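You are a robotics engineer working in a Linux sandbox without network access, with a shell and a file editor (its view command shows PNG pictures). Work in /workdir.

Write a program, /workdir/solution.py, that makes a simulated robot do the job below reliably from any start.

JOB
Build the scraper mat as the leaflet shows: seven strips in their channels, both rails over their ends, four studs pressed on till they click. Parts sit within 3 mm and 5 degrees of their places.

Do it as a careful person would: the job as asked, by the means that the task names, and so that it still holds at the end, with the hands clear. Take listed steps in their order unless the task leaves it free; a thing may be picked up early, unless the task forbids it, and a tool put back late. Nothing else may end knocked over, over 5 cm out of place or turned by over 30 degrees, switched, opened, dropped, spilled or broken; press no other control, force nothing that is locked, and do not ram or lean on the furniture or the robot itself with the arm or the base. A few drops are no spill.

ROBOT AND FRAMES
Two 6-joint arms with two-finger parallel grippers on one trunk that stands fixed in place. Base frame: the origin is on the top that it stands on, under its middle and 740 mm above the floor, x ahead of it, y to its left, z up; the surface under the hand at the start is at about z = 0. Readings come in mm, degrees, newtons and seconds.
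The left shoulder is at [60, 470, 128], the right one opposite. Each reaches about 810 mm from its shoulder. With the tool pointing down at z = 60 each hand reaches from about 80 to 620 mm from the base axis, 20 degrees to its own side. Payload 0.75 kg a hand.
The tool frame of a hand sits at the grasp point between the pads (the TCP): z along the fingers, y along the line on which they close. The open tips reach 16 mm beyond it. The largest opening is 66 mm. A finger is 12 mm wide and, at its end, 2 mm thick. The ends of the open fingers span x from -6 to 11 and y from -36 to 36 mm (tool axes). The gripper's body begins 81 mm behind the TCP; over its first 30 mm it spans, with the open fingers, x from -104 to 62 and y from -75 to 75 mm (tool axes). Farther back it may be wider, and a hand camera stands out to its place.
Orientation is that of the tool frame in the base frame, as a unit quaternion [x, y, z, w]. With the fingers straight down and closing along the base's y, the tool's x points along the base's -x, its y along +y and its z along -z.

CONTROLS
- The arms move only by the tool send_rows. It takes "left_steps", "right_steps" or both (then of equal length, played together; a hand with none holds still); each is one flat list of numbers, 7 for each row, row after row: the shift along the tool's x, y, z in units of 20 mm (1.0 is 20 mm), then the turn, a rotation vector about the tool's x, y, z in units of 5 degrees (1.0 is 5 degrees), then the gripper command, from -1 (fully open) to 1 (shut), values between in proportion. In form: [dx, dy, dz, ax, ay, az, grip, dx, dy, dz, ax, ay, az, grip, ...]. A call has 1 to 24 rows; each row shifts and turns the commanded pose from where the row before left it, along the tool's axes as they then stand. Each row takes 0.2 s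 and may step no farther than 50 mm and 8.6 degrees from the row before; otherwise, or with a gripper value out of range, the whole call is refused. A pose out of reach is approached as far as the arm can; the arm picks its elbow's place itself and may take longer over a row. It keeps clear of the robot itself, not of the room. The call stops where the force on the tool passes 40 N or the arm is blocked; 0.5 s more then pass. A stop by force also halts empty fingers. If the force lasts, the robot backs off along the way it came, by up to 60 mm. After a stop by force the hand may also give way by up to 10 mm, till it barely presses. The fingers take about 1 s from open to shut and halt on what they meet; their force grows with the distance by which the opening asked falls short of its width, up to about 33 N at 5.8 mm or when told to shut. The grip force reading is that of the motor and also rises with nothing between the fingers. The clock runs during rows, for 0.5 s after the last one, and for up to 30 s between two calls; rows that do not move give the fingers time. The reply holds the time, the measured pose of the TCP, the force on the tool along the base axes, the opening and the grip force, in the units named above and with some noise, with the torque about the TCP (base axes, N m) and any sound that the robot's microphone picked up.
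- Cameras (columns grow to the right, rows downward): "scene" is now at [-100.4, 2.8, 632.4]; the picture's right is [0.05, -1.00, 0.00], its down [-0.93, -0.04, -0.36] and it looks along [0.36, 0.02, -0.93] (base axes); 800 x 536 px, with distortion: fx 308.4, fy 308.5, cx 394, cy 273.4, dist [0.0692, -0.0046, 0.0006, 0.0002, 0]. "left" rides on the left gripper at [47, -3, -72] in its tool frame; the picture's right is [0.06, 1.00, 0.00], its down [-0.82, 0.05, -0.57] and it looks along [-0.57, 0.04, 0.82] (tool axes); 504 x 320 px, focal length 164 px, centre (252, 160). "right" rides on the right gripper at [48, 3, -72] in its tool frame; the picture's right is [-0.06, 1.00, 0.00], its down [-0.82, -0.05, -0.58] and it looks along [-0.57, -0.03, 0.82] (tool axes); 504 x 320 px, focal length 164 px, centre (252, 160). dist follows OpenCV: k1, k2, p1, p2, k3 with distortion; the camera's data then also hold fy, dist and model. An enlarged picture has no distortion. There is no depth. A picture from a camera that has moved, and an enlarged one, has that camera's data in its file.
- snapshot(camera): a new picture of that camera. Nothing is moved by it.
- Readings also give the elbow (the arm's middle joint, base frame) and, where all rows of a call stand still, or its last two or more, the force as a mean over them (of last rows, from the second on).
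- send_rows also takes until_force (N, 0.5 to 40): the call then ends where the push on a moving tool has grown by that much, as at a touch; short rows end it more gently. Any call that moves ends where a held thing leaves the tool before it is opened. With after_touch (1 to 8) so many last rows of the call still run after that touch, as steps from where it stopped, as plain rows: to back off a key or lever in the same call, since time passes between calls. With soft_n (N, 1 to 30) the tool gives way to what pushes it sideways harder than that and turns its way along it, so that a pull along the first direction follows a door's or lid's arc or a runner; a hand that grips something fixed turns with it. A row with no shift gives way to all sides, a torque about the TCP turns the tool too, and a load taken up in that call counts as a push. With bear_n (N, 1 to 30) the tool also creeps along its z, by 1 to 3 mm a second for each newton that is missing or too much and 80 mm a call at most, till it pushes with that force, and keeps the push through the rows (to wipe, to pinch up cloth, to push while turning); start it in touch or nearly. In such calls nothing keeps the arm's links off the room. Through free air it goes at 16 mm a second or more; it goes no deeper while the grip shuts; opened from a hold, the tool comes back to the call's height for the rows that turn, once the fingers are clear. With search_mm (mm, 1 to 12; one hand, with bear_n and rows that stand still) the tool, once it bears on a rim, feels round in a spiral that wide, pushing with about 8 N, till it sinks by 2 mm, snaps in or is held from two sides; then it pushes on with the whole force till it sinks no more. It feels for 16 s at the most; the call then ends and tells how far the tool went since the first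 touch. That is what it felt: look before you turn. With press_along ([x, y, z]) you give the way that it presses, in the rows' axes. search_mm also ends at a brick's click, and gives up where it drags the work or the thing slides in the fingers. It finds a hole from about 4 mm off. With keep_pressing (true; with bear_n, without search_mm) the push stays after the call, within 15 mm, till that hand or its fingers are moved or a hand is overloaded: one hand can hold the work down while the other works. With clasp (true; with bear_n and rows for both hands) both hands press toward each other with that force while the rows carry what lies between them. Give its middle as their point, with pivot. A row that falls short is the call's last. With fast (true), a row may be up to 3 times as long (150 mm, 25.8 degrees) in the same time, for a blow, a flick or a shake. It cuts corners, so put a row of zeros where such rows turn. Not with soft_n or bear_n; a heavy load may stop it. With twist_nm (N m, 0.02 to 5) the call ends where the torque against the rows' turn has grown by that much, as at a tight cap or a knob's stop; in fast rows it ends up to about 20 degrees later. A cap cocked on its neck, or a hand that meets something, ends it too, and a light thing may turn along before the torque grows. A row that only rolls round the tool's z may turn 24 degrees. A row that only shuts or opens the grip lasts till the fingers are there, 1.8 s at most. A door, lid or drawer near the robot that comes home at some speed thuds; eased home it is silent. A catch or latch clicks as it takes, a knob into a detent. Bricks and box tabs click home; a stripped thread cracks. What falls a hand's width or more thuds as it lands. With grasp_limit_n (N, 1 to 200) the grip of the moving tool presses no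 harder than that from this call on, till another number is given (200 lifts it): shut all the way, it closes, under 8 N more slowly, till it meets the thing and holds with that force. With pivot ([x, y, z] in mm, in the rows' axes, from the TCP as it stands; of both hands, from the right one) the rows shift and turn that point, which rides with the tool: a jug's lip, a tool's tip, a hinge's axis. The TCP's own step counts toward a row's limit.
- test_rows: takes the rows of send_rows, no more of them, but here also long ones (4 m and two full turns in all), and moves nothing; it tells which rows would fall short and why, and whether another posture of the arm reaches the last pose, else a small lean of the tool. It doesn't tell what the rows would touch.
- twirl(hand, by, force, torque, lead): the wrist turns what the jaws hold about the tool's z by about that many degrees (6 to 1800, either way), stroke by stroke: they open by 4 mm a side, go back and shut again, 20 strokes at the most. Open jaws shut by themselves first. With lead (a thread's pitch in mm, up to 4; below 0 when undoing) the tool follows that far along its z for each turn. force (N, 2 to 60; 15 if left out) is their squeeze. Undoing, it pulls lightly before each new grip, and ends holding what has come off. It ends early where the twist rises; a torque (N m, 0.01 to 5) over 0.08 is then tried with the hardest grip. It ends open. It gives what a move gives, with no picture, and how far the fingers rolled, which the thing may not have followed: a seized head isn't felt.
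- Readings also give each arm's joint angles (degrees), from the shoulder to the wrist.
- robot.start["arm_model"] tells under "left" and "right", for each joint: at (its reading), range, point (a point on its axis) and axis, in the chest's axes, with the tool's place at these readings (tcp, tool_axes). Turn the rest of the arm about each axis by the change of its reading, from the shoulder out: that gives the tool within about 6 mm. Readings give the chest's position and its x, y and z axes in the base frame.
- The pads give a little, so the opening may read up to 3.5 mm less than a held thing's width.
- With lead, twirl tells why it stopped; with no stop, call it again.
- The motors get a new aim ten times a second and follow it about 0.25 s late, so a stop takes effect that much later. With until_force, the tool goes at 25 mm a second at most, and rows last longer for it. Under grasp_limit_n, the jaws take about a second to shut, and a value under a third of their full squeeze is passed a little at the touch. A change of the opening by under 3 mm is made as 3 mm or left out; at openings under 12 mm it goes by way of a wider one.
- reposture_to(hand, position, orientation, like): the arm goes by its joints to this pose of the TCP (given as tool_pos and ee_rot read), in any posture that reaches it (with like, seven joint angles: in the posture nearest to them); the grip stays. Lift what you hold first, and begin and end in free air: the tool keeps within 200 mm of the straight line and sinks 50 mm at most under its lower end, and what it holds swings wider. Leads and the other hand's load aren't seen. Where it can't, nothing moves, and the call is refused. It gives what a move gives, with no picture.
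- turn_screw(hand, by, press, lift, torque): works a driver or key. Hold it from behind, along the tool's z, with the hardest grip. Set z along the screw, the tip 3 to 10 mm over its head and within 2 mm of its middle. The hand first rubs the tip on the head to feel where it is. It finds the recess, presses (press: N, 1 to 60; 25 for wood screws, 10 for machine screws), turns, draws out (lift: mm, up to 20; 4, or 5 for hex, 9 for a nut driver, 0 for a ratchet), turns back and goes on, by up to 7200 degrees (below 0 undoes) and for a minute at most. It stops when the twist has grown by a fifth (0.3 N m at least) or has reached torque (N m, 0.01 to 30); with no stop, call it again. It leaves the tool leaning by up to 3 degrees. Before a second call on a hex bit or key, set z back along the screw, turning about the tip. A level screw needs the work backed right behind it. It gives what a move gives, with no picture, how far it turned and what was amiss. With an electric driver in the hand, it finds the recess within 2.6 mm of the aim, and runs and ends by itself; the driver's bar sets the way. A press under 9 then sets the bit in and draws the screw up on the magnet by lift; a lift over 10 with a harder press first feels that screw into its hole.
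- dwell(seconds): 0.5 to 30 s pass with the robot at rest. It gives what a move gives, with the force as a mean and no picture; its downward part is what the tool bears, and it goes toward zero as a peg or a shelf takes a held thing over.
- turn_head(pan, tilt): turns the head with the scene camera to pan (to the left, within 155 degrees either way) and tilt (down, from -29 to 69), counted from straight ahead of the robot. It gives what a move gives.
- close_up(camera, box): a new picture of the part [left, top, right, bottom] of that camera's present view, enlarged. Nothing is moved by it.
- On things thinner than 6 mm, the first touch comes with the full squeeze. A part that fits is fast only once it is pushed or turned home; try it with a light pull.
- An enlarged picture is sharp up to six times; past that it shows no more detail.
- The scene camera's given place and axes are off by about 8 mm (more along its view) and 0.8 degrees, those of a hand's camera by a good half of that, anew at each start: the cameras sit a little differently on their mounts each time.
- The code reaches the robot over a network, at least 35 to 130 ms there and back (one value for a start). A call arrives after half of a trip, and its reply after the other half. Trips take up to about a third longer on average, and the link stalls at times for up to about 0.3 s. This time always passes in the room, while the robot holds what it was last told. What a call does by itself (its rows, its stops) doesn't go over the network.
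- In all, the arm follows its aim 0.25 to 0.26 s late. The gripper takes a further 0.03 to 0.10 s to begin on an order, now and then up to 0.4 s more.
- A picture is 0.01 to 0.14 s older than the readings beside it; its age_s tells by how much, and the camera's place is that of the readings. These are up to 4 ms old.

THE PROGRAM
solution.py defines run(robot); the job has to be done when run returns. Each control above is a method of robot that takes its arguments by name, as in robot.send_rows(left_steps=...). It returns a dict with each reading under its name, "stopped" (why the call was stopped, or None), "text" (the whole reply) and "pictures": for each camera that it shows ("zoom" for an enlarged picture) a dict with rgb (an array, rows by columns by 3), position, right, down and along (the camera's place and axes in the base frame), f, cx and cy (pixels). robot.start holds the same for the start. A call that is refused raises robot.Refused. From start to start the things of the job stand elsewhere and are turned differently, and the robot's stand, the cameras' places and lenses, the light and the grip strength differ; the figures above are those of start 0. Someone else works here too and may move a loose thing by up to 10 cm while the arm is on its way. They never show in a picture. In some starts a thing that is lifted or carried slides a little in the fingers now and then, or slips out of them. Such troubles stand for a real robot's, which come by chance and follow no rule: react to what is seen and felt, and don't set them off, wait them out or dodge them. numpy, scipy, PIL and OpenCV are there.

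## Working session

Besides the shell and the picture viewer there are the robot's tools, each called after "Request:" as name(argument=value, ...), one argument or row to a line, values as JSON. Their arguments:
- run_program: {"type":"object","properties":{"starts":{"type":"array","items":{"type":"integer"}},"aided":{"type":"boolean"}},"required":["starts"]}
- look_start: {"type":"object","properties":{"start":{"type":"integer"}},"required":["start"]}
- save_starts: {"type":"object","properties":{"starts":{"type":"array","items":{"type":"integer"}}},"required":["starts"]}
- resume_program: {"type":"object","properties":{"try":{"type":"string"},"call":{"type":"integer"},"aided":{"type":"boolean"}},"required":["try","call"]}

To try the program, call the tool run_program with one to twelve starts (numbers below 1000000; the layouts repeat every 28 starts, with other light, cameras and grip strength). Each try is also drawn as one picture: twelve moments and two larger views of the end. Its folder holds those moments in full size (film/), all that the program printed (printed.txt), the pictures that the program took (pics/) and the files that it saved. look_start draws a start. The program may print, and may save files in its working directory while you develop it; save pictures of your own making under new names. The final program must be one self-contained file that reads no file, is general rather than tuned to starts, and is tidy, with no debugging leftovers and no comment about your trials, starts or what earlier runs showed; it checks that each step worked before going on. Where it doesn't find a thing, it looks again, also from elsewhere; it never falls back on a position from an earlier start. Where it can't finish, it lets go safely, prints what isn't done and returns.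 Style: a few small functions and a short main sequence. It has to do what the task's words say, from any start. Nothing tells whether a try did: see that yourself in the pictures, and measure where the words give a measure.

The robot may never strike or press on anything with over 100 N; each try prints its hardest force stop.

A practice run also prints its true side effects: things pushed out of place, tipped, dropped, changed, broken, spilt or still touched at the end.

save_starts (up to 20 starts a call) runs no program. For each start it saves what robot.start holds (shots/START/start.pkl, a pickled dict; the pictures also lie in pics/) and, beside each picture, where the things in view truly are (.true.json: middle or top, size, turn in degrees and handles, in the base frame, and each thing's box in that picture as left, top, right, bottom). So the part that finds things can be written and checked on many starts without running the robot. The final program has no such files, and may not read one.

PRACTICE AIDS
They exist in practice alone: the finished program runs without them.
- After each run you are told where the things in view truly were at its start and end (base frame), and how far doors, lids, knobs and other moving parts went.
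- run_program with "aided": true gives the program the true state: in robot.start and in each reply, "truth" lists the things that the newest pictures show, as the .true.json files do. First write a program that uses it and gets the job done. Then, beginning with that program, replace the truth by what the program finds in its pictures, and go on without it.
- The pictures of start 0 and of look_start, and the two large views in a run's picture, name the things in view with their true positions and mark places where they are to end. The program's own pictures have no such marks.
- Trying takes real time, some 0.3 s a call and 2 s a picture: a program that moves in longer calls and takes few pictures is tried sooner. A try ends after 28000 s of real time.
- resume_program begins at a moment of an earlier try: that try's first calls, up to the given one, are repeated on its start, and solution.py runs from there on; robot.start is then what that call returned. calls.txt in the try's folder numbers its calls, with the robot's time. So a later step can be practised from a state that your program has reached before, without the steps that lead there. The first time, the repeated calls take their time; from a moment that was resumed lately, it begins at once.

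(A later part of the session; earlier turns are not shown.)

```bash
cd /workdir && ls && wc -l src/*.py && cat build.sh && cat /tmp/ed.py
```

```text
build.sh
dev
pics
runs
shots
solution.py
src
src_v1
src_v2
src_v3
src_v4
src_v5
src_v6
src_v7
start0
  327 src/a_geom.py
  211 src/b_find.py
  328 src/c_arm.py
  139 src/d_plan.py
  354 src/e_job.py
 1359 total
# sh build.sh [extra dev files] -> solution.py with the development hook
cat src/a_geom.py src/b_find.py src/c_arm.py src/d_plan.py src/e_job.py dev/hook.py "$@" > solution.py
import re
def sub(f,a,b):
    s=open(f).read();assert s.count(a)==1,(f,a,s.count(a));open(f,'w').write(s.replace(a,b))
```

```bash
cd /workdir && cat src/a_geom.py src/b_find.py
```

```text
"""Builds the scraper mat: seven strips, two rails, four press studs.

Lengths are in mm and angles in degrees; poses are 4 x 4 matrices. The arms' own readings are
only rough, so every grasp and every fit is guided by outlines of the parts seen in the pictures.
The file goes from the tools (poses, shapes, pictures, arms, planning) to the job; run is at its end.
"""
from contextlib import suppress
from dataclasses import dataclass
from functools import cache
from itertools import product

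import cv2
import numpy as np
from scipy import ndimage
from scipy.spatial.transform import Rotation

inv, norm = np.linalg.inv, np.linalg.norm


# ---------------------------------------------------------------- poses

def pose(x=0.0, y=0.0, z=0.0, rx=0.0, ry=0.0, rz=0.0):
    """The pose with this place and rotation vector."""
    T = np.eye(4)
    T[:3, :3] = Rotation.from_rotvec([rx, ry, rz], degrees=True).as_matrix()
    T[:3, 3] = x, y, z
    return T


def six(T):
    """Place and rotation vector of a pose."""
    return np.r_[T[:3, 3], Rotation.from_matrix(T[:3, :3]).as_rotvec(degrees=True)]


def frame(axes, place):
    T = pose(*place)
    T[:3, :3] = Rotation.from_matrix(np.transpose(axes)).as_matrix()
    return T


def apply(T, points):
    """The points moved by a pose, or by each in a stack of poses."""
    return np.asarray(points) @ T[..., :3, :3].swapaxes(-1, -2) + (T[:3, 3] if T.ndim == 2 else T[:, None, :3, 3])


def heading(T):
    return np.degrees(np.arctan2(T[1, 0], T[0, 0]))


def level(T, z=0.0):
    """The pose laid flat at this height."""
    return pose(T[0, 3], T[1, 3], z, rz=heading(T))


UP = np.array([0.0, 0.0, 1.0])
DOWN = np.diag([-1.0, 1.0, -1.0, 1.0])


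# ---------------------------------------------------------------- shapes

# Brightness, redness and blueness from the logarithms of red, green and blue.
TINTS = np.array([[1 / 3, 1 / 3, 1 / 3], [1, -1, 0], [-0.5, -0.5, 1]])
# How the inside of an outline differs from the outside in these.
DARK, LIGHT, METAL, SHINY, YELLOW, RED, GREEN, SLATE, BLACK = range(9)
LOOKS = np.array([[-1, 0, 0], [2.3, 0, 0], [0, 0, 3], [1.5, 0, 3], [0, 0, -0.5], [0, 0.4, 0], [0, -0.8, 0],
                  [-0.6, 0, 3], [-0.2, 0, 0]]) @ TINTS


def line(a, b, front, back, look, step=4.0):
    """Points of an edge that shows where the face on its left is turned to the eye, and the other away.

    Each row holds the point, the edge's direction, the two faces' normals and the look.
    """
    way = np.subtract(b, a) / norm(np.subtract(b, a))
    count = max(1, int((norm(np.subtract(b, a)) - 3) / step))
    points = np.add(a, b) / 2 + step * (np.arange(count)[:, None] - (count - 1) / 2) * way
    return np.c_[points, np.tile([*way, *front, *back, look], (count, 1))]


def sides(corners):
    """The sides of a polygon, each with how densely it is sampled."""
    return [(a, b, 2 if norm(b - a) < 40 else 4) for a, b in zip(corners, np.roll(corners, -1, 0))]


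def face(corners, z, look, up=UP):
    """The outline of a level face, or of a mark on one."""
    return np.vstack([line((*a, z), (*b, z), up, -up, look, step) for a, b, step in sides(corners[::int(up[2])])])


def prism(corners, foot, top, look, ends=None):
    """The edges of a prism, from whichever side it is seen. Its short sides may look different."""
    rows, normals = [], [np.cross((*(b - a), 0), UP) / norm(b - a) for a, b, _ in sides(corners)]
    for i, (a, b, step) in enumerate(sides(corners)):
        rim = ends if ends is not None and step == 2 else look
        for p, q, one, other, *rest in (((*a, top), (*b, top), UP, normals[i], rim, step),
                                        ((*a, foot), (*b, foot), normals[i], -UP, rim, step),
                                        ((*a, top), (*a, foot), normals[i], normals[i - 1], look, 2)):
            rows += [line(p, q, one, other, *rest), line(q, p, other, one, *rest)]
    return np.vstack(rows)


def oblong(x, y):
    return np.array([(x, y), (-x, y), (-x, -y), (x, -y)])


def circle(radius, count):
    angles = np.arange(count) * 2 * np.pi / count
    return radius * np.c_[np.cos(angles), np.sin(angles)]


def block(x, y, z0, z1, at=(0, 0)):
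    """A solid as the half-spaces n . p <= d that bound it."""
    return np.c_[np.vstack([np.eye(3), -np.eye(3)]), [x + at[0], y + at[1], z1, x - at[0], y - at[1], -z0]]


def drum(radius, top, at=(0, 0)):
    return np.vstack([np.c_[circle(1, 12), np.zeros(12), radius + circle(1, 12) @ at], [0, 0, 1, top], [0, 0, -1, 0]])


def finger_solids(gap):
    """The fingers in the hand's frame, which lies midway between their tips."""
    return [solid for s in (1, -1) for solid in (
        np.array([[0, -s, -0.07, 1.5 - gap / 2], [0, s, 0.45, gap / 2 + 3], [1, 0, 0.2, 6.3], [-1, 0, 0.37, 6.1],
                  [0, 0, 1, 1.2], [0, 0, -1, 100]]), block(15.5, 17.5, -100, -48, (0, s * (gap / 2 + 25))))]


def finger_edges(gap):
    lines = [((10.2, 13, -26.7), (5.4, 2.6, -2.7), 14), ((3, 0.2, 0), (-4, 0.2, 0), 6),
             ((-6.1, 0.3, -3.7), (-18.7, 3.8, -38.7), 14)]
    rows = np.vstack([np.c_[np.linspace(a, b, n), np.tile(np.subtract(b, a), (n, 1)), np.full(n, BLACK)]
                      for a, b, n in lines]) + [0, gap / 2, 0, 0, 0, 0, 0]
    return np.vstack([rows, rows * [1, -1, 1, -1, 1, -1, 1]])


CHANNEL_FLOOR, BED_TOP, RAIL_TOP, PIN_TOP = 5.0, 12.0, 20.0, 27.0
PITCH, PIN_X, PIN_Y = 36.0, 108.0, 138.0
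STRIPS = ("green", "red", "brush", "grey")
SIZES = {"rail": (300, 32, 8), "stud": (20, 20, 12), **{kind: (230, 22, 22) for kind in STRIPS}}
PINS = [(x, y) for y in (PIN_Y, -PIN_Y) for x in (PIN_X, -PIN_X)]
SOLIDS = {"bed": [block(125, 150, 0, 10.5)] + [block(3, 3, 0, PIN_TOP, pin) for pin in PINS],
          "robot": [drum(52, 30), drum(26, 160)] + [drum(radius, top, (60, y)) for y in (470, -470)
                                                    for radius, top in ((102, 22), (68, 80), (45, 160))],
          "rail": [block(150, 16, 0, 8)],
          "stud": [drum(9.3, 11.5)],
          "leaflet": [np.vstack([block(190, 210, 0, 270), [-0.91, 0, 0.42, 0]])],
          **{kind: [block(115, 12, 0, 6), block(88.7, 10.9, 6, 21.2)] for kind in STRIPS}}


@cache
def outline(kind):
    """The edges by which a thing is known; its long axis is x, its underside z = 0."""
    if kind == "bed":
        rims = [face(oblong(115.8, 12.6)[::-1] + (0, PITCH * k), BED_TOP, LIGHT)[::2] for k in range(-3, 4)]
        return np.vstack([prism(oblong(125, 149.8), 2.2, BED_TOP, DARK), *rims])
    if kind == "leaflet":
        corners = [(46, 210, 100), (0, 210, 0), (0, -210, 0), (46, -210, 100)]
        return np.vstack([line(a, b, (-1, 0, 0.46), (1, 0, -0.46), METAL, 8) for a, b in zip(corners, corners[1:])])
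    if kind == "rail":
        holes = [face(circle(3.8, 12) + (x, 0), 8, DARK) for x in (PIN_Y, -PIN_Y)]
        return np.vstack([prism(oblong(150.2, 16.1), 0, 8, METAL), *holes])
    if kind == "stud":
        return np.vstack([prism(circle(9.65, 32), 0.8, 10.9, YELLOW), face(circle(3.4, 12), 0, DARK, -UP)])
    width, foot, top = (10.7, 6.4, 20.8) if kind == "brush" else (11.1, 7.3, 21.1)
    pile = prism(oblong(88.7, width), foot, top, {"red": RED, "green": GREEN}.get(kind, SLATE), DARK)
    plate = prism(oblong(115.2, 12), 0, 6, METAL)
    by_pile = (abs(plate[:, 0]) < 92) & (plate[:, 2] == 6)
    plate[by_pile, 12] = SHINY
    return np.vstack([pile, plate[~by_pile | (plate[:, 8] < 1)]])


@dataclass(eq=False)
class Thing:
    kind: str
    pose: np.ndarray
    askew_in: object = None     # the picture that shows it, if it doesn't lie squarely on the table

    def solids(self):
        return [(self.pose, planes) for planes in SOLIDS[self.kind]]

    def points(self):
        return apply(self.pose, outline(self.kind)[::3, :3])

    def edges(self, eye):
        """Points, directions and looks of the outline as it shows from that eye."""
        rows = outline(self.kind)
        rays = apply(inv(self.pose), eye) - rows[:, :3]
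        matt = ~np.isin(rows[:, 12], (METAL, SHINY))        # upright metal only mirrors the table
        front, back = (((rays * normals).sum(1) > 0) & (matt | (normals @ self.pose[2, :3] > 0.4))
                       for normals in (rows[:, 6:9], rows[:, 9:12]))
        rows = rows[front & ~back]
        return np.c_[apply(self.pose, rows[:, :3]), rows[:, 3:6] @ self.pose[:3, :3].T, rows[:, 12]]

    def quarters(self):
        """By how many quarter turns it has toppled."""
        x, y, z = self.pose[2, :3]
        tipped = np.arctan2(np.hypot(x, y), z) if self.kind == "stud" else -np.arctan2(y, z) * (self.kind in STRIPS)
        return round(tipped * 2 / np.pi)

    def stance(self):
        """A frame in its middle, with z through the side that lies uppermost."""
        middle, turn = pose(z=SIZES.get(self.kind, (0, 0, 0))[2] / 2), 90 * self.quarters()
        if self.kind == "stud":
            return middle @ pose(rz=np.degrees(np.arctan2(*self.pose[2, 1::-1])) * (turn == 90)) @ pose(ry=turn)
        return middle @ pose(rx=turn)

    def middle(self):
        return (self.pose @ self.stance())[:3, 3]


def hidden(eye, points, solids):
    """Which points lie behind one of the solids."""
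    covered = np.zeros(len(points), bool)
    for T, planes in solids:
        start = apply(inv(T), eye)
        rays = apply(inv(T), points) - start
        rate = rays @ planes[:, :3].T + 1e-9
        cross = (planes[:, 3] - 0.5 - planes[:, :3] @ start) / rate
        enter = np.where(rate < 0, cross, 0).max(1)
        leave = np.where(rate > 0, cross, 1).min(1)
        covered |= enter < np.minimum(leave, 1 - 0.5 / norm(rays, axis=1))
    return covered


def besides(thing, things):
    return [other for other in things if other is not thing]


def clearance(points, things):
    """About how far each point is from the nearest of the things; negative inside one."""
    return np.min([(apply(inv(T), points) @ planes[:, :3].T - planes[:, 3]).max(-1)
                   for thing in things for T, planes in thing.solids()], 0)


# ---------------------------------------------------------------- pictures

class View:
    """One undistorted picture, with the pose of its camera."""

    def __init__(self, picture, camera_pose=None, solids=()):
        self.rgb = picture["rgb"].astype(np.float32)
        self.f, self.centre = picture["f"], np.array([picture["cx"] - 0.5, picture["cy"] - 0.5])
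        self.given = frame([picture[k] for k in ("right", "down", "along")], picture["position"])
        self.pose = self.given if camera_pose is None else camera_pose
        self.solids = list(solids)      # what is in the way: the fingers

    def project(self, points):
        c = apply(inv(self.pose), points)
        return self.centre + self.f * c[..., :2] / np.maximum(c[..., 2:], 1e-3)

    def shows(self, points, margin=4):
        uv = self.project(points)
        return ((uv > margin) & (uv < np.array(self.rgb.shape[1::-1]) - 1 - margin)).all(-1)

    def sample(self, uv):
        uv = uv.astype(np.float32)
        return 8 + cv2.remap(self.rgb, uv[..., 0], uv[..., 1], cv2.INTER_LINEAR, borderMode=cv2.BORDER_REPLICATE)

    def edges(self, things, others=()):
        """The edges of the things that nothing hides in this picture."""
        eye = self.pose[:3, 3]
        rows = np.vstack([thing.edges(eye) for thing in things])
        rows = rows[self.shows(rows[:, :3])]
        things = {*things, *others}
        strips = [thing for thing in things if thing.kind in STRIPS]
        if strips:      # the rim of a filled channel no longer shows
            rows = rows[(rows[:, 6] != LIGHT) | (clearance(rows[:, :3], strips) > 3)]
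        over_bed = hidden(eye, 3 * rows[:, :3] - 2 * eye, [s for t in things if t.kind == "bed" for s in t.solids()])
        rows[over_bed & (rows[:, 6] == METAL), 6] = SHINY
        rows = rows[~over_bed | (rows[:, 6] != SLATE)]      # dark sides hardly show against the bed
        return rows[~hidden(eye, rows[:, :3], self.solids + [s for thing in things for s in thing.solids()])]


def probe(view, edges, pivot, reach):
    """Searches across each edge. Gives how far a move about the pivot shifts it in the picture,
    and for each shift (half pixels from -reach to reach) the nearest step in the picture."""
    points = edges[:, :3]
    uv = view.project(points)
    along = view.project(points + 0.01 * edges[:, 3:6]) - uv
    along /= norm(along, axis=1, keepdims=True)
    outward = along[:, ::-1] * [-1, 1]
    rates = np.stack([((view.project(apply(pivot @ pose(*step) @ inv(pivot), points)) - uv) * outward).sum(1)
                      for step in 0.01 * np.eye(6)], 1) / 0.01
    shifts = np.arange(-reach, reach + 0.1, 0.5)
    profile = sum(view.sample((uv + t * along)[:, None] + shifts[:, None] * outward[:, None])
                  for t in (-2.4, -1.2, 0, 1.2, 2.4))
    slope = (-2 * ndimage.gaussian_filter1d(profile, 1.6, 1, order=1, mode="nearest")
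             / ndimage.gaussian_filter1d(profile, 7, 1, mode="nearest") * LOOKS[edges[:, 6:].astype(int)]).sum(2)
    before, after = np.roll(slope, 1, 1), np.roll(slope, -1, 1)
    peak = (slope > 0.035) & (slope > before) & (slope >= after)
    peak &= slope > 0.45 * ndimage.maximum_filter1d(slope, 17)
    peak[:, [0, -1]] = False
    place = shifts + 0.25 * (after - before) / np.maximum(2 * slope - before - after, 1e-6)
    row, column = ndimage.distance_transform_edt(~peak, sampling=[1e3, 1], return_indices=True)[1]
    return rates, np.where(row == np.arange(len(uv))[:, None], place[row, column], 1e3)


def align(sightings, pivot, spread, tries=1):
    """Moves edges till they match their pictures.

    sightings are pairs of a view and its edges; spread is how far they may be off, along and
    about the pivot's axes. Gives the move, the shares of the edges across the pivot's x and y
    that match, and how sure the move is.
    """
    sightings = [(view, edges) for view, edges in sightings if len(edges)]
    stiffness = np.diag(1 / np.square(spread))
    if not sightings:
        return np.eye(4), np.zeros(2), stiffness
    total = np.zeros(6)
    for reach, widths, count in ((40, (10, 7, 5, 4, 3, 2, 2), tries), (8, (2.5, 2, 1.5), 1), (5, (1.5, 1.2, 1.2), 1)):
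        move = pivot @ pose(*total) @ inv(pivot)
        found = [probe(view, np.c_[apply(move, e[:, :3]), e[:, 3:6] @ move[:3, :3].T, e[:, 6]],
                       pivot @ pose(*total), reach) for view, e in sightings]
        rates, nearest = (np.vstack(parts) for parts in zip(*found))
        steps = np.random.default_rng(0).normal(size=(count, 6)) * spread
        steps[0] = 0
        for width in widths:
            shift = steps @ rates.T
            column = np.clip(np.round(2 * (shift + reach)), 0, 4 * reach).astype(int)
            miss = nearest[np.arange(len(rates)), column] - shift
            weight = 1 / (1 + (miss / width) ** 2) ** 2
            firm = (weight[:, None] * rates.T) @ rates / (4 * width ** 2) + stiffness
            pull = (weight * miss) @ rates / (4 * width ** 2) - (total + steps) @ stiffness
            steps += np.linalg.solve(firm, pull[..., None])[..., 0]
        best = np.argmax(np.sqrt(weight).sum(1) - 2 * np.square((total + steps) / spread).sum(1))
        total = six(pose(*total) @ pose(*steps[best]))
    matching, telling = abs(miss[0]) < 1.2 + 0.4 * norm(rates[:, :3], axis=1), abs(rates[:, :2]) + 1e-4
    return pivot @ pose(*total) @ inv(pivot), matching @ telling / telling.sum(0), firm[0]


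# ---------------------------------------------------------------- finding things

# Brightness, redness and blueness against the table's, how much they vary, and the patch that has them.
COLOURS = {"bed": ((-1.2, -0.05, 0.17), (0.45, 0.15, 0.1), (250, 300, 10)),
           "leaflet": ((0.3, -0.02, 0.09), (0.45, 0.15, 0.05), (40, 420, 0)),
           "green": ((-0.9, -0.43, 0.02), (0.6, 0.18, 0.2), (180, 22, 16)),
           "red": ((-1.0, 0.8, -0.38), (0.6, 0.3, 0.25), (180, 22, 16)),
           "brush": ((-1.4, -0.03, 0.13), (0.45, 0.15, 0.1), (180, 22, 16)),
           "grey": ((-0.6, -0.03, 0.14), (0.25, 0.15, 0.06), (180, 22, 16)),
           "rail": ((0.15, -0.02, 0.11), (0.4, 0.15, 0.045), (300, 28, 7)),
           "stud": ((-0.5, 0.18, -1.2), (0.6, 0.25, 0.45), (20, 20, 8))}
CELL = 4.0
TABLE = np.stack(np.meshgrid(np.arange(-140, 760, CELL), np.arange(-860, 860, CELL), [0.0],
                             indexing="ij"), -1)[:, :, 0]


def tints(view, points):
    return np.log(view.sample(view.project(points))) @ TINTS.T


def table_tint(view):
    """The table's colour in this picture: the commonest among the lighter and warmer ones."""
    middle = TABLE[50:180:2, 70:-70:2]
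    seen = tints(view, middle)[view.shows(middle)]
    seen = seen[seen[:, 0] > np.percentile(seen[:, 0], 30)]
    return np.median(seen[seen[:, 2] < np.percentile(seen[:, 2], 70)], 0)


def likeness(view, kind, points):
    colour, spread, _ = COLOURS[kind]
    return np.exp(-0.5 * np.square((tints(view, points) - table_tint(view) - colour) / spread).sum(-1))


def patch_scores(kind, turn, alike, metal):
    """How well a thing of this kind, turned so, fits the colours round each cell of the table."""
    length, width, _ = COLOURS[kind][2]
    span = int(np.hypot(length, width) / 2 / CELL) + 8
    grid = np.stack(np.mgrid[-span:span + 1, -span:span + 1, 0:1], -1)[:, :, 0] * CELL
    x, y, _ = np.moveaxis(apply(pose(rz=-turn), grid), -1, 0)
    out = np.maximum(abs(x - (kind == "leaflet") * length / 2) - length / 2, abs(y) - width / 2)
    inside, around = out < 0, (out > 8) & (out < 20) & ((x < length) | (kind != "leaflet"))
    scores = cv2.filter2D(alike, -1, inside / inside.sum() - around / around.sum(), borderType=cv2.BORDER_CONSTANT)
    if kind in STRIPS:
        tabs = (abs(abs(x) - 105) < 9) & (abs(y) < 10)
        scores *= 0.5 + np.minimum(0.5, cv2.filter2D(metal, -1, tabs / tabs.sum()))
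    return scores


def candidates(view, kind, known, before=None):
    """Poses, the best first, where a patch of this kind's colour and size shows.

    With an earlier picture, what has changed since counts too: it may have fallen there, any way up.
    """
    points = TABLE + [0, 0, COLOURS[kind][2][2]]
    free = view.shows(points) & (np.hypot(points[..., 0] - 60, abs(points[..., 1]) - 380) < 720)
    solids = view.solids + [solid for thing in known for solid in thing.solids()]
    free[free] = ~hidden(view.pose[:3, 3], points[free], solids)
    alike, metal = likeness(view, kind, points), likeness(view, "rail", TABLE + [0, 0, 6])
    if before:
        change = tints(view, points) - table_tint(view) - tints(before, points) + table_tint(before)
        changed = np.clip(norm(change * (1, 2, 3), axis=-1) / 0.25 - 0.5, 0, 1) * before.shows(points)
        alike, free = np.maximum(alike, metal * (kind in STRIPS)), 0.4 * free + 0.6 * changed
    turns = {"stud": [0], "bed": range(-45, 45, 3), "leaflet": range(-30, 30, 2)}.get(kind, range(-90, 90, 3))
    scores = [patch_scores(kind, turn, alike * free, metal) for turn in turns]
    best, which = np.max(scores, 0), np.argmax(scores, 0)
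    peaks = np.argwhere((best == ndimage.maximum_filter(best, 9)) & (best > (0.1 if before else 0.3)))
    return [pose(*TABLE[i, j], rz=turns[which[i, j]]) for i, j in sorted(peaks, key=lambda p: -best[tuple(p)])[:8]]


def refit(thing, views, others, spread, tries=40):
    """Moves the thing to where the pictures show it. Gives the shares of its ends and sides that they bear out."""
    sightings = [(view, view.edges([thing], others)) for view in views]
    move, match, _ = align(sightings, thing.pose @ thing.stance(), np.array(spread), tries)
    thing.pose = move @ thing.pose
    return match


def sliding(thing, mm):
    """How far off a thing may be that stays flat on its support."""
    return [mm, mm, 0.01, 0.01, 0.01, mm * (4 if thing.kind == "stud" else 0.3)]


def tumbling(thing, mm):
    """How far off a thing may be that lies anyhow."""
    return [mm, mm, 2, 10, 10, 4 * mm] if thing.kind == "stud" else [mm, mm, 7, 2 * mm + 2, 3, 0.4 * mm]


def lies_there(thing, view, others, within):
    """Whether the picture shows the thing where it is thought to be."""
    seen = Thing(thing.kind, thing.pose)
    ends, sides = refit(seen, [view], besides(thing, others), [2, 2, 0.01, 0.01, 0.01, 0.7])
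    shown = ends > (0.6 if thing.kind == "stud" else 0.75) and sides > 0.4
    return shown and norm(seen.points() - thing.points(), axis=1).max() < within


def landings(view, kind, place, known):
    """The ways in which a thing may have come to rest that shows at this place."""
    if kind == "stud":
        turns = [pose(), pose(ry=180)] + [pose(rz=a) @ pose(ry=b) for a in range(0, 360, 45) for b in (90, 40, 140)]
    else:
        turns = [pose(rx=a) for a in {"leaflet": [0], "rail": [0, 35, -35]}.get(kind, range(0, 360, 45))]
    middle = apply(place, (0, 0, COLOURS[kind][2][2]))
    ray = (view.pose[:3, 3] - middle) / (view.pose[2, 3] - middle[2])
    for turn in turns:
        thing = Thing(kind, pose(*middle, rz=heading(place)) @ turn)
        thing.pose = thing.pose @ pose(*-thing.stance()[:3, 3])
        lifts = (np.arange(0, 60, 2) - thing.points()[:, 2].min())[:, None] * ray
        if (thing.pose @ thing.stance())[2, 2] > 0.99:
            yield Thing(kind, pose(*lifts[0]) @ thing.pose)
        room = clearance(thing.points() + lifts[:, None], known).min(1)
        if room.min() < 6 and kind != "leaflet":        # it may lie on something
            for lift in lifts[(room > -2) & np.r_[True, room[:-1] <= -2]]:
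                yield Thing(kind, pose(*lift) @ thing.pose, view)


def home_in(thing, view, known):
    """Refits a thing that is only roughly placed. Where its sides match and its ends don't, tries it farther along."""
    spread, start, long = tumbling if thing.askew_in else sliding, thing.pose, thing.kind != "stud"
    for shift in (0, 35, -35):
        thing.pose = start @ pose(shift)
        refit(thing, [view], known, np.multiply(spread(thing, 5), [3 if long else 1, 1, 1, 1, 1, 1]), 100)
        match = refit(thing, [view], known, spread(thing, 1.5), 10)
        if match[0] > 0.3 or match[1] < 0.6 or not long:
            break
    return match


def recognise(view, kind, place, known):
    """The thing at this place, lying in the way that explains the picture best, and how well it does."""
    options = [(0, 0, None)]
    for thing in landings(view, kind, place, known):
        match = home_in(thing, view, known)
        sunk = min(clearance(thing.points(), known).min(), thing.points()[:, 2].min())
        if match.min() > 0.3 and stands_free(thing, known) and sunk > (-9 if thing.askew_in else -3):
            odd = bool(thing.askew_in) + bool(thing.quarters())
            score = (match.mean() - 0.45 - 0.04 * odd) * len(view.edges([thing], known)) ** 0.5
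            options.append((score, match.mean(), thing))
    return max(options, key=lambda option: option[0])


def stands_free(thing, known):
    """Whether it is neither inside a known thing nor just another sighting of one."""
    twins = [other for other in known if other.kind == thing.kind]
    return clearance(thing.middle(), known) > 2 and all(norm(thing.middle() - t.middle()) > 18 for t in twins)


def has_its_colour(view, thing):
    """Whether an upright strip's pile is more like its kind's than like any other's."""
    if thing.kind not in STRIPS or thing.quarters():
        return True
    pile = apply(thing.pose, [list(product(range(-80, 81, 4), (-5, 0, 5), [21]))])
    return max(STRIPS, key=lambda kind: likeness(view, kind, pile).mean()) == thing.kind


def search(view, places, closer, kind, count, known):
    """Up to so many more things of this kind at these places in the view; closer gives a good picture of a thing."""
    found, doubtful = [], []
    for place in places:
        if len(found) < count:
            score, match, thing = recognise(closer(Thing(kind, place)), kind, place, known + found)
            if score > 1.5 and match > 0.68 and has_its_colour(view, thing):
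                found += [thing] * bool(match > 0.82)
                doubtful.append((score, thing))
    for _, thing in sorted(doubtful, key=lambda option: -option[0]):
        if len(found) < count and stands_free(thing, known + found):
            found.append(thing)
    return found


class Head:
    """The scene camera. Its errors are measured on the bed, whose shape is known."""

    def __init__(self, robot):
        self.robot, self.error = robot, np.eye(4)

    def turn(self, pan, tilt):
        self.robot.turn_head(pan=pan, tilt=tilt)
        self.lens = self.robot.snapshot(camera="scene")["pictures"]["scene"]

    def view(self, points=None):
        """A new picture: the whole view, or enlarged round these points."""
        lens = self.lens
        size = np.array(lens["rgb"].shape[1::-1])
        middle, half = size / 2, size / 2
        if points is not None:
            seen = apply(inv(View(lens).given @ self.error), points)
            matrix = np.array([[lens["f"], 0, lens["cx"]], [0, lens["f"], lens["cy"]], [0, 0, 1]])
            uv = cv2.projectPoints(seen, np.zeros(3), np.zeros(3), matrix, lens.get("dist"))[0][:, 0]
            half = half * np.clip(((np.ptp(uv, axis=0) + 30) / size).max(), 1 / 6, 1)
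            middle = np.clip((uv.min(0) + uv.max(0)) / 2, half, size - half)
        box = [int(v) for v in np.r_[middle - half, middle + half]]
        view = View(self.robot.close_up(camera="scene", box=box)["pictures"]["zoom"])
        view.pose = view.given @ self.error
        return view

    def close_up(self, thing):
        return self.view(thing.points())

    def find_bed(self):
        for place in candidates(self.view(), "bed", []):
            bed = Thing("bed", place)
            view = self.close_up(bed)
            for mm, tries in ((8, 200), (5, 40), (5, 40)):
                match = refit(bed, [view], [], [mm, mm, 2.5 * mm, 0.7, 0.7, 0.2 * mm], tries)
                view.pose = level(bed.pose) @ inv(bed.pose) @ view.pose
                bed.pose = level(bed.pose)
            if match.min() > 0.7:
                self.error = inv(view.given) @ view.pose
                return bed
```

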